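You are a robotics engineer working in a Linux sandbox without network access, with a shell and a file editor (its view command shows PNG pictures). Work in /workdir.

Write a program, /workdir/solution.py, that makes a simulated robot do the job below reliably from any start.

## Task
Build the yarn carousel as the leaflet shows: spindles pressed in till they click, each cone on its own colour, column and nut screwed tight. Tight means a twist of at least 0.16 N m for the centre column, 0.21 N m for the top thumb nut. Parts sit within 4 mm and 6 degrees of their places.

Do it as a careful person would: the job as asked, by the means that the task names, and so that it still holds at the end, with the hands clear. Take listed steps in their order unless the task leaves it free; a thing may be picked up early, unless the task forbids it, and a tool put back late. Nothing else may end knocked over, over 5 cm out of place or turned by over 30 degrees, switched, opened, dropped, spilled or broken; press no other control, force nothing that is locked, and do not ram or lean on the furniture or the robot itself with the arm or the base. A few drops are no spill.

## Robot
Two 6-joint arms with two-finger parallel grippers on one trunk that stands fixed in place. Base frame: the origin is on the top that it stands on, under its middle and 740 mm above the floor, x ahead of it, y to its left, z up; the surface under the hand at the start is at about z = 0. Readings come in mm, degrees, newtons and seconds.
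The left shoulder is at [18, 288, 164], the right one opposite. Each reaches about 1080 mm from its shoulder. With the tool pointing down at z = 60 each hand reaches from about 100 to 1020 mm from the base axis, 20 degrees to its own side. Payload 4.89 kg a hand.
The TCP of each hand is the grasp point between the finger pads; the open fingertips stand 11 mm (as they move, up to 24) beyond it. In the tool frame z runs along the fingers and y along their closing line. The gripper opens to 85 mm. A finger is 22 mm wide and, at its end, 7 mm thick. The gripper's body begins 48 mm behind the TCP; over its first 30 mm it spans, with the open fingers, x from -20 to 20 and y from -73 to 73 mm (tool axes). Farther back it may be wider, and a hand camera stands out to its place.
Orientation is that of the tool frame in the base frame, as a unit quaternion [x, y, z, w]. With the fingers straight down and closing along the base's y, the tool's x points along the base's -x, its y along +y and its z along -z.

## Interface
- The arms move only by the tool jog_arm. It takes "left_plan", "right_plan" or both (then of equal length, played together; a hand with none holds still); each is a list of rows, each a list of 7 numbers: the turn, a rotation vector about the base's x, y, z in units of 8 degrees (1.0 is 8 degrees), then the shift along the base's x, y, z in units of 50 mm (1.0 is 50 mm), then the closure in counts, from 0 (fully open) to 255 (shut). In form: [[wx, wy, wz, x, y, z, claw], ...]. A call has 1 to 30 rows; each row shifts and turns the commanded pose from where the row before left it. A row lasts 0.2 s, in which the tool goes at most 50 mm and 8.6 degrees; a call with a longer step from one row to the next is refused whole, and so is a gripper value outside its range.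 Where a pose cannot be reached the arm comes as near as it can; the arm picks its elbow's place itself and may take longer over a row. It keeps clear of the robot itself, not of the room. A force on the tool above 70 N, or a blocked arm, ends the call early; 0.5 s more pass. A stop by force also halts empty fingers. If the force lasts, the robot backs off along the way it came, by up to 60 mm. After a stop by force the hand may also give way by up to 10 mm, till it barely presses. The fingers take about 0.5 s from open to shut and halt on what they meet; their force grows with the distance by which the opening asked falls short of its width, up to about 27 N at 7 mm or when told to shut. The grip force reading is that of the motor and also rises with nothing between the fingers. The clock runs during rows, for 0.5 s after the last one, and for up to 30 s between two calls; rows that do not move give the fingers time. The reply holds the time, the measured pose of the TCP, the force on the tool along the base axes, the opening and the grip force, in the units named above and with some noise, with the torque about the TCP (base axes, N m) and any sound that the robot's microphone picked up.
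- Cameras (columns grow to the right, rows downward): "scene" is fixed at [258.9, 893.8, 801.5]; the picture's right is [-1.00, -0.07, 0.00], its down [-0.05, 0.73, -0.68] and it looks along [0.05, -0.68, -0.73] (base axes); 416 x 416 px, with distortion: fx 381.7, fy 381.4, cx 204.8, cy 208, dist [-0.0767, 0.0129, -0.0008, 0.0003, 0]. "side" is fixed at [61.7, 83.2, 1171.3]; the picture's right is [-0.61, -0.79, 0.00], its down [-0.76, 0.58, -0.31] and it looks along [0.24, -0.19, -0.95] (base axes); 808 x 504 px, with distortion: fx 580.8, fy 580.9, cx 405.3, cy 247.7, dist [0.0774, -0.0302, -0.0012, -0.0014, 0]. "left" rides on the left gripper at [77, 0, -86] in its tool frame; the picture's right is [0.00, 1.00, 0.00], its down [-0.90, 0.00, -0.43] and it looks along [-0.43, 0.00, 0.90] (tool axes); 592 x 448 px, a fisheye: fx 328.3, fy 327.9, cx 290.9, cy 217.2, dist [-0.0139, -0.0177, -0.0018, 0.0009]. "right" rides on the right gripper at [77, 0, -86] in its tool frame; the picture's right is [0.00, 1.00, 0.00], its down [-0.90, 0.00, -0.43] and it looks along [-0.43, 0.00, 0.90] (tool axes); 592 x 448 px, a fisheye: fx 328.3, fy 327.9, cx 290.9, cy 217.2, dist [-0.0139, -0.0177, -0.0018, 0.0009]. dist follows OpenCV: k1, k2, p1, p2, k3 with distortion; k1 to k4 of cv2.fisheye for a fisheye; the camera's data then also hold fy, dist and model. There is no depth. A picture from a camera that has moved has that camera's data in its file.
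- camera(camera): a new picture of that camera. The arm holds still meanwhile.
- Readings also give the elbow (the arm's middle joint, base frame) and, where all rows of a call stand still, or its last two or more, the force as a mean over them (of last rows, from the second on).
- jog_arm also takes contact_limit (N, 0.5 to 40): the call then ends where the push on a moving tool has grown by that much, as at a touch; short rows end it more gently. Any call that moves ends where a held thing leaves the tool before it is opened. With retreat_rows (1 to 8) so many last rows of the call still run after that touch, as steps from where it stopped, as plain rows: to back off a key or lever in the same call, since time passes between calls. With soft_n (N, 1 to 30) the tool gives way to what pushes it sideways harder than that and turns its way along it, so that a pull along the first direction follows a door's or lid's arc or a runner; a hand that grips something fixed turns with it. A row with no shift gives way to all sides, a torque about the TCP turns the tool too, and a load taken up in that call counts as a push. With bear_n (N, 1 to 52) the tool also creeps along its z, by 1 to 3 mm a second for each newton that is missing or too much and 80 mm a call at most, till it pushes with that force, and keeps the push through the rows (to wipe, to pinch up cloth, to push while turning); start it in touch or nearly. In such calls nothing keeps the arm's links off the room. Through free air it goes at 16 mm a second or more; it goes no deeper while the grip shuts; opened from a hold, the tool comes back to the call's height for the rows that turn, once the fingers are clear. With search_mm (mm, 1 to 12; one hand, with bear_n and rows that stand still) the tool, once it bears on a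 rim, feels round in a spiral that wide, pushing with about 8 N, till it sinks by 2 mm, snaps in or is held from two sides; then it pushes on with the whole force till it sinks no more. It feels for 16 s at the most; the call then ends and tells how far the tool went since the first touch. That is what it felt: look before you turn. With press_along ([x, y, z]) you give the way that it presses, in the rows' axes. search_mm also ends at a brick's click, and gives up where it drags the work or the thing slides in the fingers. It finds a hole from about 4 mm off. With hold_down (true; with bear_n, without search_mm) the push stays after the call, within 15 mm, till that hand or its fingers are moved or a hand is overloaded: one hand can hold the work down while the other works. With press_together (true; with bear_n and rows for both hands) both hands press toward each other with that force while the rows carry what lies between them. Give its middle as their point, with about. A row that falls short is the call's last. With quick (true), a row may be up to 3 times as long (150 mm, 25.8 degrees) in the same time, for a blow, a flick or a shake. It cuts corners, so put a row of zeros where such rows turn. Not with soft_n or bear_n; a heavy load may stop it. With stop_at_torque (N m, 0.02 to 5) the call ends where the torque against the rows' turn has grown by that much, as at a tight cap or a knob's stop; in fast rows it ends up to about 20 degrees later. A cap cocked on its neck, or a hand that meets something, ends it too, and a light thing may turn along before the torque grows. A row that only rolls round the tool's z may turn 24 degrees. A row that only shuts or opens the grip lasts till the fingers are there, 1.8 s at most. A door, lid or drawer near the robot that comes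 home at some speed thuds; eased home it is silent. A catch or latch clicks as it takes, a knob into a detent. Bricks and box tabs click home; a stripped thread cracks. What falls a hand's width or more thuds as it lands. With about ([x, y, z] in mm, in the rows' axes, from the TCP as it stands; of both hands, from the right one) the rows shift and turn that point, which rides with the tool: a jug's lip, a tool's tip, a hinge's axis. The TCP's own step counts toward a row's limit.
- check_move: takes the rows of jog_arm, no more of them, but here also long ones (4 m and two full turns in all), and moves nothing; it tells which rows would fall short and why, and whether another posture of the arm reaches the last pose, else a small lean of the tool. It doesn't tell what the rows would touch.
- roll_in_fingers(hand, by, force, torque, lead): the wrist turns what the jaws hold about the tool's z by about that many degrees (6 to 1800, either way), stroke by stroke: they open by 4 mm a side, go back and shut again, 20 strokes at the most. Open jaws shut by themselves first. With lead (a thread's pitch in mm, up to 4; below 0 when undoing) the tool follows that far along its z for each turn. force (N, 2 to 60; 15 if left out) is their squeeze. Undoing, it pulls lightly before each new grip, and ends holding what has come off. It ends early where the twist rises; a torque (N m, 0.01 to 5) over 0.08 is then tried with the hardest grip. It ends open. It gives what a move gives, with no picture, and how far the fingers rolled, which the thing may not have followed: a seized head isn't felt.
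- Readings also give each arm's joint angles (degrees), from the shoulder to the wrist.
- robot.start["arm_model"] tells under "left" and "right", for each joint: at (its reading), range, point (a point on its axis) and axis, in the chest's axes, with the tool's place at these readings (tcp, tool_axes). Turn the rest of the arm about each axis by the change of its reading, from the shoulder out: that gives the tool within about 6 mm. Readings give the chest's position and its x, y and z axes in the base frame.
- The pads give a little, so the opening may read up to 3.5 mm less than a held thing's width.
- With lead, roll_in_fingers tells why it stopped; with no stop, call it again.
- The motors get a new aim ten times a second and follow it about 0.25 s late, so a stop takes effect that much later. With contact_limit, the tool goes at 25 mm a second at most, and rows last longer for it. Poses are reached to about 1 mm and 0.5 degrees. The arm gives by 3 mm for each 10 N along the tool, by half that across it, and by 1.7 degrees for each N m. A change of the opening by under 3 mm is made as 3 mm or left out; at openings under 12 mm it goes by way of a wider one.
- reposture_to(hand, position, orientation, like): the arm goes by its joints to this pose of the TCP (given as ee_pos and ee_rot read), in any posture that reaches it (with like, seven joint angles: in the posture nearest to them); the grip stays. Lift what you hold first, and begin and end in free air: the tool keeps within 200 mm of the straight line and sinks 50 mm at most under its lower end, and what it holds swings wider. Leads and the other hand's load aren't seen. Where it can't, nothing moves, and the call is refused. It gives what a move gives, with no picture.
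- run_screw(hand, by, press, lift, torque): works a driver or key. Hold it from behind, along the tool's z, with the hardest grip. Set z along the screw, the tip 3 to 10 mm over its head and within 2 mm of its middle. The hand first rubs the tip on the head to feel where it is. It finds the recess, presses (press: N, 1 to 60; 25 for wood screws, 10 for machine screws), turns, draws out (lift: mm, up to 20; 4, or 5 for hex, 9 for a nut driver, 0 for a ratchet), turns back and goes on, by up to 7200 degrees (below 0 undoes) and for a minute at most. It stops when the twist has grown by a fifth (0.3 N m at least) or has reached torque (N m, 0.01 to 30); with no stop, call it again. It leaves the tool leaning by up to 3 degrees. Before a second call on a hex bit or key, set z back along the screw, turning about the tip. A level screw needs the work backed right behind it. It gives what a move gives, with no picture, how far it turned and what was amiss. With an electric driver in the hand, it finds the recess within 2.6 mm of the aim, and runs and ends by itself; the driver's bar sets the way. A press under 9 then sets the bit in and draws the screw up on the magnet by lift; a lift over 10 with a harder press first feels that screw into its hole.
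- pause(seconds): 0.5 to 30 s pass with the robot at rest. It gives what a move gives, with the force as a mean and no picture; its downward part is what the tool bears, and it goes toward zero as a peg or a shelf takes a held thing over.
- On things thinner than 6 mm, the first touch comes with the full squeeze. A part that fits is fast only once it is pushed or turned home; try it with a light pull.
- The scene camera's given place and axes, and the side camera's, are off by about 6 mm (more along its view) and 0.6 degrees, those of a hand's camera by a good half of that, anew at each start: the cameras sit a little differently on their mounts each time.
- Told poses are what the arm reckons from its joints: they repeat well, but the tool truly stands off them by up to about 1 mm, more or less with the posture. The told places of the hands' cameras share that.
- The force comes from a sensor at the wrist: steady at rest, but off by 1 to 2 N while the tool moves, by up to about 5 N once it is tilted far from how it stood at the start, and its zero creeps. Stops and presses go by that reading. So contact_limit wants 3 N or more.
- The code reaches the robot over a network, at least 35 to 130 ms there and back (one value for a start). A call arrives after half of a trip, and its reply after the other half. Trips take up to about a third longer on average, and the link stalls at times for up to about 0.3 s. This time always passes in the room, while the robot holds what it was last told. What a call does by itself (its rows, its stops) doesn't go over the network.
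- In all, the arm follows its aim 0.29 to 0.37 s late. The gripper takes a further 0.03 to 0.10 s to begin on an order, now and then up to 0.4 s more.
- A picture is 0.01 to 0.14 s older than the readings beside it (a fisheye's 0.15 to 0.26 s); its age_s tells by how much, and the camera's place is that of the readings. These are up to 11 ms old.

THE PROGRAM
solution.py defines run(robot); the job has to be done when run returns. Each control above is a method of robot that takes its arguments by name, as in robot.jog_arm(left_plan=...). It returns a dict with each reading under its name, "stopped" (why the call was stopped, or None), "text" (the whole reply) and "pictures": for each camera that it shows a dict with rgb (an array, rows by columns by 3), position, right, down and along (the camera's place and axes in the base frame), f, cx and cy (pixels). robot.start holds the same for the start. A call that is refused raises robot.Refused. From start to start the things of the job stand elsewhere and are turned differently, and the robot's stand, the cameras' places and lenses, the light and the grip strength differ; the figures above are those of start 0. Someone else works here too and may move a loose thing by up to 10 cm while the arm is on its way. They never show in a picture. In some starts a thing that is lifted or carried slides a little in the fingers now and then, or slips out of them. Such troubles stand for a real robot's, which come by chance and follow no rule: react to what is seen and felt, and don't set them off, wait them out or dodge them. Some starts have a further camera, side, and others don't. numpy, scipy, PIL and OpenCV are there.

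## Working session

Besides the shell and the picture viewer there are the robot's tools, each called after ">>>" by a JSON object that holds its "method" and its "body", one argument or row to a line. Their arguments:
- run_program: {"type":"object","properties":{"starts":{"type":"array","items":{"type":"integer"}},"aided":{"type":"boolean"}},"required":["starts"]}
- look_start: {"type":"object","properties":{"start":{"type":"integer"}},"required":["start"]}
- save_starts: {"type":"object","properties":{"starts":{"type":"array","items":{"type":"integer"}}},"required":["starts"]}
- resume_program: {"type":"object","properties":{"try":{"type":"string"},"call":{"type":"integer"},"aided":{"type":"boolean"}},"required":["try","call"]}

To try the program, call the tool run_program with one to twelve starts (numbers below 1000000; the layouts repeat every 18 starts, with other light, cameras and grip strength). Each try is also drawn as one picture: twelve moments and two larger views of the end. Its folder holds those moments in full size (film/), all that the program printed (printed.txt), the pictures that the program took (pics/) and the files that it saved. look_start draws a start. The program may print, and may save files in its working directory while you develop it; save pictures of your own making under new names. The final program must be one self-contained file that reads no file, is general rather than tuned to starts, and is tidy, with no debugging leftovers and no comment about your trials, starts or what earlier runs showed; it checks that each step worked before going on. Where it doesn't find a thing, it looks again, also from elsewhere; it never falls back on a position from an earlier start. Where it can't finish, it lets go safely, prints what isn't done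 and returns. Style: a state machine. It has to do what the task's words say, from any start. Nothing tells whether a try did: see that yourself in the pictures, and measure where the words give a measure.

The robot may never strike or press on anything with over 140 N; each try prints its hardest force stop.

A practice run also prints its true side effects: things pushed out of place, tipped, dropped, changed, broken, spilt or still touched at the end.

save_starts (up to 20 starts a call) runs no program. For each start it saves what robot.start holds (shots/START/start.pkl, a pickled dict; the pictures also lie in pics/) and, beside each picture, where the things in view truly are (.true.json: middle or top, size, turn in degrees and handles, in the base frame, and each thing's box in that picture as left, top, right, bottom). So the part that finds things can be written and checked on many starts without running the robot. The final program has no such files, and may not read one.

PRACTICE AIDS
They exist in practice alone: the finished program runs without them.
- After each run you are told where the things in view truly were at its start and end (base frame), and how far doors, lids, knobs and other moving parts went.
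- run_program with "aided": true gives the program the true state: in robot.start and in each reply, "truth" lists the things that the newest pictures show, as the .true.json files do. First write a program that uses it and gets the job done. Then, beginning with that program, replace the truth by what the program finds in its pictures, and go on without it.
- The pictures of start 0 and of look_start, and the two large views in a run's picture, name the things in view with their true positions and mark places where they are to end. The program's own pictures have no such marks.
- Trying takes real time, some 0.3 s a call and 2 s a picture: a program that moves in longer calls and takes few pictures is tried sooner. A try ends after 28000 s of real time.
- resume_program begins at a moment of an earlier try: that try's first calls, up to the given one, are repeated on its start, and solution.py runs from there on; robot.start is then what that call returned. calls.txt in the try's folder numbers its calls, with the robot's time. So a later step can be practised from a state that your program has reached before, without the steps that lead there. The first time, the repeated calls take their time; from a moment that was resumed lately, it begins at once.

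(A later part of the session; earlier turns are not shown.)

```bash
cd /workdir && ls && wc -l src/*.py && cat mk.sh
```

```text
cam.py
data.py
dev.py
e1.py
e10.py
e11.py
e12.py
e13.py
e14.py
e15.py
e16.py
e2.py
e3.py
e4.py
e5.py
e6.py
e7.py
e8.py
e9.py
ed.py
fuzz.py
mk.sh
mont.py
mounts.pkl
pics
runs
samples.pkl
shots
sol_v1_dev.py
sol_v2_dev.py
sol_v6_dev.py
solution.py
src
src_v1
src_v2
src_v3
src_v4
src_v5
src_v6
st.py
start0
t1.py
t10.py
t11.py
t12.py
t13.py
t14.py
t15.py
t16.py
t17.py
t18.py
t19.py
t2.py
t20.py
t3.py
t4.py
t5.py
t6.py
t7.py
t8.py
t9.py
tv.sh
v
xlib.py
    77 src/p0.py
   296 src/p1.py
   363 src/p2.py
   149 src/p3.py
   285 src/p4.py
   803 src/p5.py
    33 src/s_drop.py
    45 src/t_collect.py
    54 src/tail_dev.py
  2105 total
#!/bin/sh
cd /workdir; cat src/p[0-9].py $([ "$1" = final ] || echo src/tail_dev.py) $2 > solution.py; python3 -c "import ast;ast.parse(open('solution.py').read())"; python3 -m pyflakes solution.py 2>/dev/null | head; date
```

```bash
cd /workdir && cat src/p5.py | head -620
```

```text
# ---------------------------------------------------------------------------------------------
# Grips
# ---------------------------------------------------------------------------------------------

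FINGER_HALF_WIDTH = 11.0
LEAST_GAP = -4.0
LEAN_LIMITS = (-63.0, 50.0)

# What comes next for a held part, by how it sits in the fingers, and the cost of taking it so.
MOUNT, STAND_UP, HAND_OVER, LAY_DOWN = 'mount', 'stand up', 'hand over', 'lay down'
HANDLING_COSTS = {MOUNT: 0.0, STAND_UP: 25.0, HAND_OVER: 30.0, LAY_DOWN: 250.0, None: np.inf}


def grip_pose(part, yaw, pitch, along=0.0):
    """The pose at which the middle of the pads' contact lies on the part's axis; so far along a fallen one."""
    kind, solid = part.kind, part.solid
    if solid.upright:
        contact, depth = solid.point([0, 0, kind.pinch + kind.bite]), kind.bite
    else:
        contact = solid.point([0, 0, along])
        depth = float(np.clip(contact[2] - solid.lowest - 1.5, 3.0, 12.0))
    lean, side = np.radians(max(abs(pitch), 0.01)), 1.0 if pitch < 0 else -1.0
    inset = (min(depth / np.tan(lean), 2 * FINGER_HALF_WIDTH * np.cos(lean)) - depth * np.tan(lean)) / 2
    corner = contact - depth * UP + side * inset * toward(yaw)
    axes = axes_of(pose_at(corner, yaw, pitch))
    return pose_at(corner + axes @ [side * FINGER_HALF_WIDTH, 0.0, -fingertip(kind.width)], yaw, pitch)


def possible_grips(part):
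    solid = part.solid
    if solid.upright:
        ways = (np.arange(0.0, 360.0, 15.0), (0.0, -15.0, -30.0, -45.0))
    else:
        yaws = bearing(solid.axis) + np.arange(0.0, 360.0, 15.0 if solid.axis[2] < -0.95 else 180.0)
        ways = (yaws, np.arange(-60.0, 46.0, 7.5), np.arange(18.0, max(solid.shape.drums[0][2] - 5.0, 19.0), 9.0))
    return np.array([grip_pose(part, *way) for way in itertools.product(*ways)])


def alike(grips, grip):
    """Which of the grips are much the same as the given one."""
    return ((np.linalg.norm(grips[:, :3] - grip[:3], axis=1) < 25.0)
            & (np.abs(wrap(grips[:, 3:] - grip[3:])) < [20.0, 10.0]).all(1))


def look_pose(part, grip):
    """The pose on the way to a grip at which the fingertips are still well above the part."""
    lean = np.radians(grip[4])
    return backed_off(grip, (part.solid.top + 25.0 - grip[2]) / np.cos(lean) + fingertip(part.kind.width))


def approach_opening(part):
    return min(part.kind.width + 22.0, FULL_OPENING)


def in_tool(solid, place, axes):
    return Solid(solid.shape, (solid.origin - place) @ axes, axes.T @ solid.axes)


def in_room(held, place, axes):
    return Solid(held.shape, place + axes @ held.origin, axes @ held.axes)


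def pinched(solid, place, axes):
    """A solid in the tool frame, once the pads have drawn it midway between them."""
    held = in_tool(solid, place, axes)
    squaring = Rotation.align_vectors([held.axis * [1, 0, 1]], [held.axis])[0].as_matrix()
    return Solid(held.shape, held.origin * [1, 0, 1], squaring @ held.axes)


def hold_height(held):
    """How far along a held part's axis the fingertips lie."""
    return float((20.0 * UP - held.origin) @ held.axis)


def righting_pitch(held):
    """The pitch at which a held part stands upright."""
    return float(np.degrees(np.arctan2(-held.axis[0], -held.axis[2])))


def resting_pitch(held):
    """The pitch at which a held part can be set down on the mat, and whether it then stands."""
    for turn in (-90.0, 90.0, 0.0) if held.shape is SPINDLE else (0.0, -90.0, 90.0):
        pitch = wrap(righting_pitch(held) + turn)
        if LEAN_LIMITS[0] < pitch < LEAN_LIMITS[1]:
            return pitch, turn == 0.0
    return None, False


def handling(kind, held):
    righting, (resting, stands) = righting_pitch(held), resting_pitch(held)
    if abs(righting) <= (2.5 if kind.twist else 48.0 if held.shape is SPINDLE and hold_height(held) > 45.0 else 10.0):
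        return MOUNT
    if held.shape.height > 60.0 and 72.0 < righting < 112.0 and hold_height(held) < kind.pinch - 8.0:
        return HAND_OVER
    return STAND_UP if stands else None if resting is None else LAY_DOWN


def awkwardness(kind, held):
    """The cost of holding a part so."""
    plan = handling(kind, held)
    if plan in (STAND_UP, LAY_DOWN):
        pitch = resting_pitch(held)[0]
        return HANDLING_COSTS[plan] + 0.02 * pitch ** 2 + max(pitch - 10.0, 0.0) + 100.0 * (held.shape is SPINDLE)
    return HANDLING_COSTS[plan] + (0.3 * abs(hold_height(held) - 30.0) if plan is HAND_OVER else 0.0)


def putting_pose(held, place, yaw, pitch):
    """The pose at which the held part rests on the place."""
    pose = pose_at(np.zeros(3), yaw, pitch)
    solid = in_room(held, pose[:3], axes_of(pose))
    return shifted(pose, np.subtract(place, solid.origin if solid.upright else [*solid.middle[:2], solid.lowest]))


def refitted(kind, held, picture, may_tilt):
    """How a part sits in the fingers by a picture; a slide or a tilt counts only where it shows plainly."""
    place, axes = picture.tcp, picture.tool_axes
    pads = place + axes[:, 2] * (fingertip(kind.width) - 0.5 * kind.bite)

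    def fit(last, slide, tilt, loose):
        turn = Rotation.from_rotvec(np.radians(tilt) * axes[:, 1]).as_matrix()
        guess = Solid(last.shape, pads + turn @ (last.origin - slide * UP - pads), turn @ last.axes)
        tip = np.r_[np.cross(axes[:, 1], guess.origin - pads), axes[:, 1]]
        shifts = [np.r_[shift, 0, 0, 0] for shift in (0.25 * axes[:, 0], 0.4 * axes[:, 1], 0.2 * UP)]
        freedom = np.array(shifts + [0.03 * loose * tip, np.r_[0, 0, 0, 0.1 * guess.axis]]).T
        return fit_edges(guess, [picture], freedom, reach=3.0 + 2.0 * loose), guess

    last = in_room(held, place, axes)
    share, best = fit(last, 0.0, 0.0, False)
    slides = [(slide, 0.0, False) for slide in np.arange(1.5, 16.0, 1.5)]
    tilts = [(0.0, tilt, True) for tilt in np.arange(-30.0, 31.0, 6.0)]
    for changes in [slides] + [tilts] * may_tilt:
        if share < 0.75:
            other_share, other = max((fit(last, *change) for change in changes), key=FIRST)
            if other_share > max(share + 0.18, 0.68):
                share, best, last = other_share, other, other
    return in_tool(best, place, axes) if share > 0.4 else held


# ---------------------------------------------------------------------------------------------
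# The job, as a state machine: each state is a method that returns the next one
# ---------------------------------------------------------------------------------------------

SURVEY_STATIONS = ((300, 25), (470, 5), (480, -28), (330, -45), (300, -80))
SURVEY_HEIGHT, PARKING = 390.0, (380, 15, 400.0)
HOVER, LEEWAY, THREAD_PITCH = 25.0, 6.0, 1.25
PROBES = np.vstack([np.zeros(3), 1.8 * toward(60.0 * np.arange(6)), 3.1 * toward(30.0 + 60.0 * np.arange(6))])

# How often a state may be entered for one part; every loop of the machine passes through one of these.
MOST_VISITS = {'rise': 3, 'survey': 3, 'search': 8, 'approach': 16, 'carry': 16, 'recover': 14, 'press_on_top': 5}


class Job:
    def __init__(self, robot):
        self.robot = robot
        self.failures = (Setback, robot.Refused)
        self.arms = [Arm(robot, side, self.hear) for side in ('left', 'right')]
        self.table = Table(self.arms)
        self.part = self.held = self.grip = None
        self.first_pictures, self.first_visits = [], Counter()
        self.yaw, self.surveys = 0.0, 0

    def run(self):
        state = self.rise
        while state is not None:
            state = self.step(state)

    def step(self, state):
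        """Runs a state and gives the next one: recover after a setback, give_up once a state has come too often."""
        self.visits[state.__name__] += 1
        if self.visits[state.__name__] > MOST_VISITS.get(state.__name__, np.inf):
            return self.give_up
        try:
            return state()
        except self.failures as setback:
            print(f'{self.part.name if self.part else "getting ready"}: {setback}')
            return self.recover

    # ----- helpers -----

    @property
    def visits(self):
        return self.first_visits if self.part is None else self.part.visits

    @property
    def setbacks(self):
        return self.visits['recover']

    def hear(self, sound, place):
        """A snap tells that the spindle by the hand has clicked in, and a pop that it has come loose."""
        if self.table.turntable.home:
            spindle = self.table.spindle_nearest(place)
            spindle.fastened = sound == 'snap'
            spindle.home = spindle.home and spindle.fastened

    def other(self, arm):
        return self.arms[arm is self.arms[0]]

    def obstacles(self, arm, without=None, parked=True):
        other = self.other(arm)
        return Obstacles(self.table.posts(without), self.table.strays(), self.table.easel,
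                         other.balls(other.station(*PARKING) if parked else other.pose, self.load_balls(other)))

    def load_balls(self, arm):
        """The hand with what it holds."""
        hand = hand_balls(max(arm.opening, arm.asked_opening))
        return hand if self.held is None or arm is not self.arm else np.vstack([hand, self.held.balls()])

    def go(self, arm, goal, rest=3):
        """Takes an arm to a pose in free air; tells whether there was a way."""
        balls, obstacles = self.load_balls(arm), self.obstacles(arm, parked=False)
        legs = arm.route_to(goal, balls, obstacles) if arm.gaps(goal[None], balls, obstacles)[0] > 8.0 else None
        if legs is not None and not arm.follow(legs, rest=rest):
            raise Setback('the arm was stopped on its way')
        return legs is not None

    def park(self, arm):
        goal = arm.station(*PARKING)
        if np.linalg.norm(arm.place - goal[:3]) > 20.0 and not self.go(arm, goal, rest=0):
            arm.line(shifted(arm.pose, 60.0 * UP))
            if not self.go(arm, goal, rest=0):
                raise Setback(f'no way to park the {arm.side} arm')

    def take_over(self, arm):
        self.park(self.other(arm))
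        self.arm = arm

    def gripping(self):
        return self.arm.opening > max(self.arm.asked_opening + 1.1, 4.0)

    def holding(self):
        return self.held is not None and self.gripping() and self.part.kind.fits(self.arm.opening)

    def move(self, goal, **options):
        """A short straight move that has to go through."""
        if not self.arm.line(goal, **options):
            raise Setback('the hand was stopped')

    def check_hold(self):
        if not self.holding():
            raise Setback('it has left the fingers')

    def recheck_held(self, picture):
        may_tilt = self.setbacks > 0 or abs(righting_pitch(self.held)) > 20.0
        self.held = refitted(self.part.kind, self.held, picture, may_tilt)

    def held_solid(self):
        return in_room(self.held, self.arm.place, self.arm.axes)

    def underside(self):
        return self.held_solid().origin[2]

    def on_its_peg(self):
        underside = self.held_solid().origin
        return apart(underside, self.table.seat_of(self.part)) < 5.0 and underside[2] < self.part.kind.entry - 2.0

    def finishing(self):
        """The state that takes the part home, once it is on its peg or in its socket."""
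        return self.screw if self.part.kind.twist else self.press if self.part.shape is SPINDLE else self.slide_home

    def survey_pictures(self):
        pictures = []
        for arm in self.arms:
            self.take_over(arm)
            arm.asked_opening = FULL_OPENING
            for radius, angle in SURVEY_STATIONS:
                shift = 11.0 * (self.surveys % 3)
                if self.go(arm, arm.station(radius - shift, angle + shift, SURVEY_HEIGHT - 2 * shift, -25.0)):
                    pictures.append((arm, arm.look()))
            tints = [picture.tint for owner, picture in pictures if owner is arm]
            arm.tint = np.median(tints, 0) if tints else arm.tint
        self.surveys += 1
        return pictures

    def views_of(self, place):
        """Pictures of a place, from above and from the sides that an arm can get to."""
        pictures = []
        costs = {arm: abs(apart(place, arm.base) - 400.0) + 80.0 * (arm is not self.arm) for arm in self.arms}
        for arm in sorted(costs, key=costs.get):
            self.take_over(arm)
            arm.asked_opening = FULL_OPENING
            for turn, pitch in ((-100, 15), (0, -25), (0, 20), (100, 15), (155, 10)):
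                sight = pose_at(place, arm.heading_to(place) + turn + 9.0 * (self.setbacks % 3 - 1), pitch)
                if any(self.go(arm, backed_off(sight, distance)) for distance in (175.0, 240.0, 310.0)):
                    pictures.append(arm.look())
            if len(pictures) >= 3:
                break
        return pictures

    # ----- getting to know the table -----

    def rise(self):
        for arm in self.arms:
            arm.line(pose_at([*arm.place[:2], PARKING[2]], arm.pose[3]))
        self.park(self.arms[0])
        return self.first_survey

    def first_survey(self):
        self.first_pictures = self.survey_pictures()
        self.table.take_stock([picture for _, picture in self.first_pictures])
        if self.table.foot is None or self.table.easel is None:
            raise Setback('the foot or the leaflet is not seen')
        return self.calibrate

    def calibrate(self):
        """Corrects each camera's place on its hand by views of the foot from several sides."""
        for arm in self.arms[::-1]:
            self.take_over(arm)
            if not any(self.calibrate_camera(arm) for _ in range(3)):
                print(f'the {arm.side} camera keeps its told place')
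        for arm, picture in self.first_pictures:
            picture.remount(arm.mount)
        foot = self.table.foot
        self.table.take_stock([picture for _, picture in self.first_pictures])
        self.table.foot = foot
        return self.choose

    def calibrate_camera(self, arm):
        foot, pictures = self.table.foot, []
        heading = arm.heading_to(foot.origin)
        for turn, height, pitch in ((0, 150, -20), (0, 250, 0), (-85, 145, 0), (85, 145, 0)):
            last = foot.origin
            if any(self.go(arm, pose_at(last + (height + more) * UP, heading + turn, pitch)) for more in (0, 40, 80)):
                pictures.append(arm.look())
                found = seek(FOOT, FOOT_SURFACES, pictures[-1:], waist_grid(FOOT, foot.middle, 130.0))
                if found and apart(found[0][1].origin, last) > 20.0:
                    foot.origin = found[0][1].origin
                    return False
        mount, guess = arm.mount.copy(), foot.copy()
        fit_edges(guess, pictures, reach=16.0, mount=mount)
        if len(pictures) < 3 or fit_edges(guess, pictures, mount=mount) < 0.75:
            return False
        arm.mount, foot.origin = mount, guess.origin
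        return True

    def survey(self):
        """Looks over the whole table anew, for a part that is not where it was thought to be."""
< truncated lines 340-351 >
...laces where a fallen part may lie."""
        part, table = self.part, self.table
        while part.leads and part.solid is None:
            place = part.leads.pop(0)
            found = table.study(part, self.views_of(place), place)
            if found is not None and apart(found.middle, place) > 45.0:
                found = table.study(part, self.views_of(found.middle * [1, 1, 0]), found.middle)
            part.solid = found
        part.leads = []
        if part.solid is None:
            raise Setback('it is not seen')
        part.home = table.is_at_seat(part) and part.shape is not SPINDLE and (part.fastened or not part.kind.twist)
        return self.choose

    # ----- taking a part -----

    def choose(self):
        part = self.part = next((part for part in self.table.parts if not part.home), None)
        if part is None:
            return self.withdraw
        if part.solid is None:
            return self.search if part.leads else self.survey
        return self.press_on_top if part.shape is SPINDLE and self.table.is_at_seat(part) else self.approach

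    def reaching_cost(self, arm, place):
        """The cost of working at a place with this arm: far out, or close to the other one's shoulder."""
        reach, cramped = apart(place, arm.base), apart(place, self.other(arm).base) < 345.0
        return 0.02 * reach + 0.5 * max(reach - 720.0, 0.0) + 60.0 * cramped

    def mounting_cost(self, arm):
        """The cost of leaving it to this arm to bring the part to its seat."""
        return self.reaching_cost(arm, self.table.seat_of(self.part)) + 300.0 * (arm is self.part.blocked)

    def grip_choices(self):
        """Grips with room for the hand, as (arm, pose, opening), the best first."""
        part, choices = self.part, []
        grips = possible_grips(part)
        looks = np.array([look_pose(part, grip) for grip in grips])
        holds = [in_tool(part.solid, grip[:3], axes_of(grip)) for grip in grips]
        awkward = np.array([awkwardness(part.kind, held) for held in holds])
        awkward += sum(20.0 * alike(grips, failed) for failed in part.failed_grips)
        handed_over = np.array([handling(part.kind, held) is HAND_OVER for held in holds])
        openings = ((approach_opening(part), 0.0), (part.kind.width + 10.0, 40.0))
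        for arm, (opening, narrow) in itertools.product(self.arms, openings):
            balls = np.vstack([hand_balls(opening), hand_balls(part.kind.width)[7:]])
            obstacles = self.obstacles(arm, part)
            gaps = np.min([arm.gaps(poses, balls, obstacles) for poses in (grips, (grips + looks) / 2, looks)], 0)
            costs = (awkward + narrow + 1.6 * np.abs(grips[:, 4]) + 0.06 * np.abs(arm.posture(grips)[1])
                     + 3.0 * np.maximum(18.0 - gaps, 0.0) + 60.0 * np.maximum(3.0 - gaps, 0.0)
                     + self.reaching_cost(arm, part.solid.origin) + 4.0 * (arm is not self.arm)
                     + np.where(handed_over, self.mounting_cost(self.other(arm)), self.mounting_cost(arm)))
            usable = np.flatnonzero((gaps >= LEAST_GAP) & np.isfinite(costs))
            choices += [(costs[i], arm, grips[i], opening) for i in usable]
        return [choice[1:] for choice in sorted(choices, key=FIRST)]

    def approach(self):
        """Brings a hand over the part, on a grip that the arm can make."""
        part, refusals = self.part, []
        for arm, self.grip, opening in self.grip_choices():
            if refusals.count((arm, self.grip[4])) < 8:
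                self.take_over(arm)
                if part is self.table.turntable and not refusals:
                    self.look_at_foot()
                arm.asked_opening = opening
                over = look_pose(part, self.grip)
                legs = arm.route_to(over, self.load_balls(arm), self.obstacles(arm), [self.grip], LEEWAY)
                if legs is None:
                    refusals.append((arm, self.grip[4]))
                elif arm.follow(legs, rest=3):
                    return self.aim if part.solid.upright else self.take
                else:
                    raise Setback('the arm was stopped on its way')
        part.lose(part.solid.middle)
        raise Setback('no grip can be reached')

    def look_at_foot(self):
        """The turntable will hide the foot from the hand that carries it, so that hand looks first."""
        arm = self.arm
        for height in (130.0, 130.0, 190.0):
            last = self.table.foot.origin
            if (self.go(arm, pose_at(last + height * UP, arm.heading_to(last)))
                    and self.table.recheck_carousel(arm.look(), 130.0) and apart(last, self.table.foot.origin) < 10.0):
                return
        raise Setback('the foot is not seen')

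    def aim(self):
        """Looks at the part from just above; it may have been moved meanwhile."""
        part, last = self.part, self.part.solid.origin
        picture, spans = self.arm.look(), (12.0,) if part.shape is SPINDLE else (12.0, 120.0)
        if not any(self.table.recheck(part, picture, span) for span in spans):
            part.solid = None
            raise Setback('it is not where it was')
        if apart(last, part.solid.origin) > 8.0:
            return self.approach
        self.grip = grip_pose(part, *self.grip[3:])
        return self.take

    def take(self):
        arm, part = self.arm, self.part
        self.move(look_pose(part, self.grip))
        self.move(self.grip, step=5.0, rest=3, contact_limit=8.0)
        for _ in range(3 if part.solid.upright else 0):
            if not self.table.recheck(part, arm.look(), 8.0):
                raise Setback('it is not between the fingers')
            miss = grip_pose(part, *self.grip[3:])[:3] - arm.place
            if np.linalg.norm(miss) < 1.6:
                break
            self.move(shifted(arm.pose, miss), step=3.0, rest=3, contact_limit=8.0)
        self.held = self.pinch(arm, part.solid)
        if part.shape is GUIDE:
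            find_spin(part.solid, [arm.look()])
            self.held = pinched(part.solid, arm.place, arm.axes)
        part.solid, part.taken_from, part.fastened = None, part.solid, False
        if self.on_its_peg() and handling(part.kind, self.held) is MOUNT:
            return self.finishing()
        self.move(shifted(arm.pose, 30.0 * UP), step=5.0, contact_limit=12.0)
        return self.carry

    def pinch(self, arm, solid):
        """Shuts a hand on the part; gives the part in its tool frame."""
        kind, held = self.part.kind, pinched(solid, arm.place, arm.axes)
        arm.set_opening(kind.width - 1.5 if kind.shape is PAD else 0.0, rest=6)
        if not kind.fits(arm.opening):
            raise Setback(f'the fingers shut at {arm.opening:.0f} mm')
        return held

    def upper_grip(self, pose):
        """The other hand's grip on the held part, clear of the fingers that hold it at this pose; and the way to it."""
        part = replace(self.part, solid=in_room(self.held, pose[:3], axes_of(pose)))
        grip = grip_pose(part, pose[3] + 180.0, 0.0)
        grip[2] += max(hold_height(self.held) + FINGER_HALF_WIDTH + 7.0 - part.kind.pinch, 0.0)
        return grip, shifted(look_pose(part, grip), 8.0 * UP)

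    def offer(self):
        """Holds a long part that lay on its side upright between the arms."""
        giver, taker = self.arm, self.other(self.arm)
        self.take_over(giver)
        places = np.vstack([grid_points((280, 520), (-160, 160), 40.0, z) for z in (130.0, 180.0, 230.0, 290.0)])
        pitch = righting_pitch(self.held)
        poses = np.array([putting_pose(self.held, place, giver.heading_to(place), pitch) for place in places])
        obstacles = self.obstacles(giver)
        gaps = giver.gaps(poses, self.load_balls(giver), obstacles)
        costs = (places[:, 2] + 0.5 * np.abs(np.hypot(*(places - giver.base)[:, :2].T) - 600.0)
                 + 2.0 * np.maximum(160.0 - np.hypot(*(places - self.table.foot.origin)[:, :2].T), 0.0))
        tries = 0
        for i in [i for i in np.argsort(costs) if gaps[i] > 25.0]:
            obstacles.other_arm = giver.balls(poses[i], self.load_balls(giver))
            grip, over = self.upper_grip(poses[i])
            if taker.gaps(over[None], hand_balls(approach_opening(self.part)), obstacles)[0] > 14.0 and tries < 6:
                tries += 1
                if not taker.short_rows(np.vstack([taker.swing(taker.pose, over), grip])) and self.go(giver, poses[i]):
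                    return self.receive
        return self.set_down

    def receive(self):
        """The other hand takes the offered part from above, and the first one lets go."""
        giver, taker, part = self.arm, self.other(self.arm), self.part
        self.check_hold()
        self.recheck_held(giver.look())
        grip, over = self.upper_grip(giver.pose)
        taker.asked_opening = approach_opening(part)
        if not self.go(taker, over):
            raise Setback('the other hand does not get to it')
        try:
            self.check_hold()
            solid, pictures = self.held_solid(), [taker.look()]
            if not taker.line(grip, step=5.0, rest=3, contact_limit=6.0):
                raise Setback('the other hand was stopped')
            seen = solid.copy()
            if fit_edges(seen, pictures + [taker.look()], np.diag([2.0, 2.0, 2.0, 0.01, 0.01, 0.0]), 6.0) > 0.5:
                solid = seen
            self.arm, self.held = taker, self.pinch(taker, solid)
        except Setback:
            taker.set_opening(approach_opening(part))
            taker.line(over, step=15.0)
            raise
        giver.set_opening(approach_opening(part), rest=4)
        giver.line(backed_off(giver.pose, 45.0), step=15.0)
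        self.move(shifted(taker.pose, 50.0 * UP), step=15.0)
        return self.carry

    # ----- putting it in its place -----

    def free_spots(self, radius):
        """Bare places on the mat, where a part can be set down and taken again from straight above."""
        arm = self.arm
        taker = self.other(arm) if arm is self.part.blocked else arm
        places = grid_points((100, 520), (-680, 680), 20.0)
        rim = places[:, None] + (radius + 15.0) * toward(np.arange(8) * 45.0)
        bare = np.any([picture.is_of(('mat',), rim) for picture in self.table.pictures], 0).all(1)
        column = np.c_[places, np.full(len(places), radius)][:, None]
        room = np.minimum(gap_to_posts(column, self.table.posts()), self.table.easel.gap(column) - 30.0)
        room = np.minimum(room, np.hypot(*(places - self.table.foot.origin)[:, :2].T) - 110.0 - radius)
        reach = np.hypot(*(places - taker.base)[:, :2].T)
        usable = bare & (room > 12.0) & (reach > 290.0) & (reach < 700.0)
        places, room = places[usable], room[usable]
        if not len(places):
            return places
        balls, obstacles = hand_balls(approach_opening(self.part)), self.obstacles(taker)
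        gaps = np.max([taker.gaps(np.array([pose_at(place + 30.0 * UP, yaw) for place in places]), balls, obstacles)
                       for yaw in (-60.0, 0.0, 60.0)], 0)
        costs = np.hypot(*(places - arm.place)[:, :2].T) + 6.0 * np.maximum(55.0 - room, 0.0)
        return places[[i for i in np.argsort(costs) if gaps[i] > 8.0]]

    def bring(self, place, hover, pitch):
        """Carries the held part over a place, turned so that it can come down on it; tells whether it did."""
        arm, part = self.arm, self.part
        self.take_over(arm)
        balls, obstacles = hand_balls(part.kind.width + 14.0), self.obstacles(arm)
        spokes = bearing(self.table.turntable.solid.axes[:, 0] if part.shape is GUIDE else toward(0.0))
        yaws = np.arange(0.0, 360.0, 10.0) + spokes - wrap(bearing(self.held_solid().axes[:, 0]) - arm.pose[3])
        lows = np.array([putting_pose(self.held, place, yaw, pitch) for yaw in yaws])
        highs = lows + [0, 0, hover - place[2], 0, 0]
        gaps = np.minimum(arm.gaps(lows, balls, obstacles), arm.gaps(highs, balls, obstacles))
        rolls, roll_now = arm.posture(lows)[1], arm.posture(arm.pose[None])[1][0]
        lying = abs(wrap(pitch - righting_pitch(self.held))) > 45.0
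        costs = (3.0 * np.maximum(15.0 - gaps, 0.0) + 0.03 * np.abs(rolls - roll_now)
                 + (0.3 if part.kind.twist else 0.04) * np.abs(np.abs(rolls) - 90.0 * lying)
                 + 20.0 * lying * (np.abs(np.abs(rolls) - 90.0) > 45.0)
                 + 50.0 * (part.shape is GUIDE) * (np.arange(len(yaws)) % 12 > 0)
                 + 15.0 * (self.setbacks > 0) * (np.abs(wrap(yaws - self.yaw)) < 35.0))
        for leeway, i in itertools.product((LEEWAY, 0.0), [i for i in np.argsort(costs) if gaps[i] >= 0.0][:8]):
            legs = arm.route_to(highs[i], self.load_balls(arm), obstacles, between(highs[i], lows[i], 4), leeway)
            if legs is not None:
                self.yaw = yaws[i]
                if not arm.follow(legs, step=32.0, rest=3):
                    raise Setback('the carry was cut short')
                return True
        return False

    def carry(self):
        self.check_hold()
        kind, plan = self.part.kind, handling(self.part.kind, self.held)
        hover = max(kind.entry, self.table.foot.top * (kind.seat < 24)) + HOVER
        if plan is HAND_OVER:
            return self.offer
        if plan is MOUNT:
            if self.bring(self.table.seat_of(self.part), hover, righting_pitch(self.held)):
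                return self.align
            self.part.blocked = self.arm
        if resting_pitch(self.held)[0] is None:
            raise Setback('there is no way to its place')
        return self.set_down

    def set_down(self):
        """Puts the held part on a bare place of the mat, to take it anew."""
        arm, part = self.arm, self.part
        pitch, stands = resting_pitch(self.held)
        for spot in self.free_spots(part.shape.radius if stands else 0.6 * max(part.shape.height, 50.0))[:60:4]:
            if self.bring(spot, 22.0, pitch or 0.0):
                self.recheck_held(arm.look())
                pitch, stands = resting_pitch(self.held)
                self.move(putting_pose(self.held, spot + 8.0 * UP, self.yaw, pitch or 0.0), step=5.0, contact_limit=6.0)
                arm.lower(18.0, 1.2, 4.0)
                part.solid = self.held_solid()
                if stands:
                    part.solid = Solid(part.shape, spot, spun(bearing(part.solid.axes[:, 0])))
                self.let_go()
                if not stands:
                    part.lose(spot)
                return self.choose
        if apart(self.held_solid().middle, part.taken_from.middle) < 10.0:
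            self.put_down_here()
        raise Setback('there is no way to a bare place')

    def align(self):
        """Looks at the held part and at its place in one picture."""
        arm, table = self.arm, self.table
        self.check_hold()
        picture, last = arm.look(), table.seat_of(self.part)
```

```bash
cd /workdir && sed -n 336,354p src/p5.py; echo ......; sed -n 615,803p src/p5.py
```

```text
        return True

    def survey(self):
        """Looks over the whole table anew, for a part that is not where it was thought to be."""
        table = self.table
        table.take_stock([picture for _, picture in self.survey_pictures()])
        if table.parts[0].home:
            if not any(table.recheck_carousel(picture, 120.0) for picture in self.views_of(table.foot.origin)):
                raise Setback('the carousel is not seen')
        if self.part.solid is None:
            self.part.leads = table.leads(self.part) + [table.foot.origin]
            return self.search
        return self.choose

    def search(self):
        """Looks closely, from several sides, at the places where a fallen part may lie."""
        part, table = self.part, self.table
        while part.leads and part.solid is None:
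            place = part.leads.pop(0)
......

    def align(self):
        """Looks at the held part and at its place in one picture."""
        arm, table = self.arm, self.table
        self.check_hold()
        picture, last = arm.look(), table.seat_of(self.part)
        self.recheck_held(picture)
        if self.part is not table.turntable:
            if not any(table.recheck_carousel(picture, span, [self.held_solid()]) for span in (10.0, 120.0)):
                raise Setback('the carousel is not seen')
        tipped = abs(righting_pitch(self.held) - arm.pose[4]) > 10.0 or handling(self.part.kind, self.held) is not MOUNT
        if tipped or apart(last, table.seat_of(self.part)) > 12.0:
            return self.carry
        return self.probe if self.part.shape is SPINDLE else self.insert

    def try_entry(self, offset, height, depth):
        """Lowers the part gently from above its peg or socket; tells whether it went in by that depth."""
        kind = self.part.kind
        place = (self.table.seat_of(self.part) + offset) * [1, 1, 0] + (kind.entry + height) * UP
        self.arm.settle(putting_pose(self.held, place, self.yaw, righting_pitch(self.held)), self.held.origin)
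        self.check_hold()
        self.arm.lower(self.underside() - kind.entry + depth + 2.0, 1.2, 5.0)
        self.check_hold()
        return self.underside() < kind.entry - depth

    def insert(self):
        """Lowers the part onto its peg, and feels for the hole where it meets the rim."""
        arm, kind = self.arm, self.part.kind
        depth = 3.0 if kind.twist else 5.0
        if not self.try_entry(0.0, 6.0, depth):
            arm.line(arm.pose, rest=10, bear_n=6.0, search_mm=4.0 + min(self.setbacks, 3), press_along=[0, 0, -1])
            self.check_hold()
            if self.underside() > kind.entry - depth + 0.7:
                raise Setback('it did not go on')
        return self.finishing()

    def probe(self):
        """Feels for a spindle's socket by straight touches, which neither tip it nor turn the turntable."""
        for index, offset in enumerate(PROBES):
            if self.try_entry(offset, 2.0 if index else 6.0, 5.0):
                return self.press
            self.move(shifted(self.arm.pose, 3.0 * UP))
        raise Setback('it did not find its socket')

    def slide_home(self):
        arm, kind = self.arm, self.part.kind
        arm.lower(self.underside() - kind.seat - 5.0, 4.0, 9.0)
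        for push in (5.0, 10.0):
            if self.holding() and self.underside() > kind.seat + 2.5:
                arm.lower(self.underside() - kind.seat + 3.0, 1.2, push)
        if self.holding() and self.underside() > kind.seat + 4.0:
            raise Setback('it stuck on the way down')
        return self.release

    def press(self):
        """Pushes a spindle into its socket, as hard as the fingers can before they slide on it."""
        arm, part = self.arm, self.part
        arm.lower(self.underside() - part.kind.seat + (7.0 if abs(arm.pose[4]) < 20.0 else 1.0), 1.0, 20.0)
        arm.adopt_pose()
        part.solid = Solid(SPINDLE, self.held_solid().origin * [1, 1, 0] + part.kind.seat * UP)
        self.let_go()
        return self.press_on_top

    def press_on_top(self):
        """Presses a spindle right home with the shut fingertips."""
        part, seat = self.part, self.table.seat_of(self.part)
        top = part.solid.origin + (SPINDLE.height + fingertip(0.0)) * UP
        for arm in (self.arm, self.other(self.arm)):
            self.take_over(arm)
            yaws = np.r_[arm.pose[3], arm.heading_to(top) + np.array([0.0, 60.0, -60.0, 120.0, -120.0])]
            gaps = arm.gaps(np.array([pose_at(top, yaw) for yaw in yaws]), hand_balls(0.0), self.obstacles(arm, part))
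            if any(self.go(arm, pose_at(top + 21.0 * UP, yaw), rest=0) for yaw in yaws[gaps > 4.0]):
                break
        else:
            raise Setback('there is no way to press it')
        arm.set_opening(0.0, rest=5)
        arm.settle(pose_at(top + 6.0 * UP, arm.pose[3]), fingertip(0.0) * UP)
        harder = 1.5 * (self.visits['press_on_top'] - 1)
        pressed = arm.lower(20.0 + harder, 1.0, 28.0 + 2.0 * harder) or arm.push > 20.0
        felt = top[2] - 7.0 < arm.place[2] < top[2] + 2.5
        arm.line(shifted(arm.pose, 35.0 * UP), step=10.0)
        if not (pressed and felt and (part.fastened or self.visits['press_on_top'] > 2)):
            part.lose(seat)
            raise Setback('it did not click home')
        part.solid, part.home, part.fastened = Solid(SPINDLE, seat), True, True
        return self.choose

    def screw(self):
        """Rolls the part down its thread, till it bears the twist without turning."""
        arm, kind = self.arm, self.part.kind
        arm.lower(self.underside() - kind.seat, 1.0, 4.0)
        stops = 0
        for torque in [kind.twist] * 5 + [0.82 * kind.twist] * 3:
            tight, rolled = arm.roll(torque, THREAD_PITCH)
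            stops = stops + 1 if tight else 0
            if stops >= (1 if rolled < 10.0 else 3):
                return self.release
        arm.set_opening(0.0, rest=6)
        raise Setback('it does not come tight')

    def let_go(self):
        """Opens the fingers and takes the hand up and clear."""
        arm, self.held = self.arm, None
        arm.set_opening(max(arm.opening, min(self.part.kind.width + 14.0, FULL_OPENING)), rest=4)
        arm.adopt_pose()
        arm.line(shifted(arm.pose, max(self.part.solid.top + 45.0 - arm.place[2], 10.0) * UP), step=20.0, rest=3)

    def release(self):
        part = self.part
        part.solid = Solid(part.shape, self.table.seat_of(part), spun(bearing(self.held_solid().axes[:, 0])))
        part.home = part.fastened = True
        self.let_go()
        return self.verify

    def verify(self):
        """Checks in a picture that the part sits at its place; in doubt, from other sides too."""
        part, table = self.part, self.table
        place = part.solid.origin * [1, 1, 0]
        if table.is_seated(part, self.arm.look()):
            return self.choose
        if sum(table.is_seated(part, view) for view in self.views_of(place)) > 1:
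            return self.choose
        part.lose(place)
        raise Setback('it is not seen at its place')

    # ----- when a step fails, and the end -----

    def lift_clear(self):
        """Takes a held part off its peg or out of its socket; tells whether it came free."""
        rise = self.part.kind.entry + 8.0 - self.underside()
        near = apart(self.held_solid().origin, self.table.seat_of(self.part)) < 30.0
        goal = shifted(self.arm.pose, rise * UP)
        return not near or rise < 0.0 or any(
            self.arm.line(goal, step=3.0, contact_limit=np.clip(self.arm.push, 0.0, 20.0) + 10.0) for _ in range(2))

    def put_down_here(self):
        """Lowers what is between the fingers onto what is below it, and lets go."""
        arm = self.arm
        arm.lower(arm.place[2] - 20.0, 3.0, 4.0)
        self.part.solid = self.held_solid()
        self.let_go()

    def recover(self):
        """Gets the hand clear, and picks the job up again from what it holds."""
        arm, part = self.arm, self.part
        arm.adopt_pose()
        if part is None:
            return self.rise
        part.failed_grips += [] if self.grip is None else [self.grip]
        if self.holding() and self.lift_clear() and self.holding():
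            regrip = self.setbacks % 4 == 0 and resting_pitch(self.held)[0] is not None
            return self.set_down if regrip else self.carry
        if self.holding() and part.kind.twist and self.on_its_peg():
            return self.screw
        lost = self.held is not None
        if lost and self.gripping():
            self.put_down_here()
        else:
            arm.set_opening(min(max(arm.opening + 8.0 * self.gripping(), part.kind.width + 10.0), FULL_OPENING))
            arm.line(backed_off(arm.pose, 50.0), step=15.0)
        if lost or part.solid is not None and not part.solid.plumb:
            self.held = None
            part.lose(arm.place if part.solid is None else part.solid.middle)
        return self.choose

    def give_up(self):
        """Lets go of what the hand holds: on a bare place, or else where it is."""
        with suppress(*self.failures):
            if self.holding() and self.lift_clear():
                self.set_down()
        with suppress(*self.failures):
            if self.held is not None and self.gripping():
                self.put_down_here()
        return self.withdraw

    def withdraw(self):
        for arm in (self.arm, self.other(self.arm)):
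            with suppress(*self.failures):
                self.park(arm)
        return self.report

    def report(self):
        missing = [part.name for part in self.table.parts if not part.home]
        print('Not done: ' + ', '.join(missing) if missing else 'The carousel is built.')
        return None


def run(robot):
    Job(robot).run()
```

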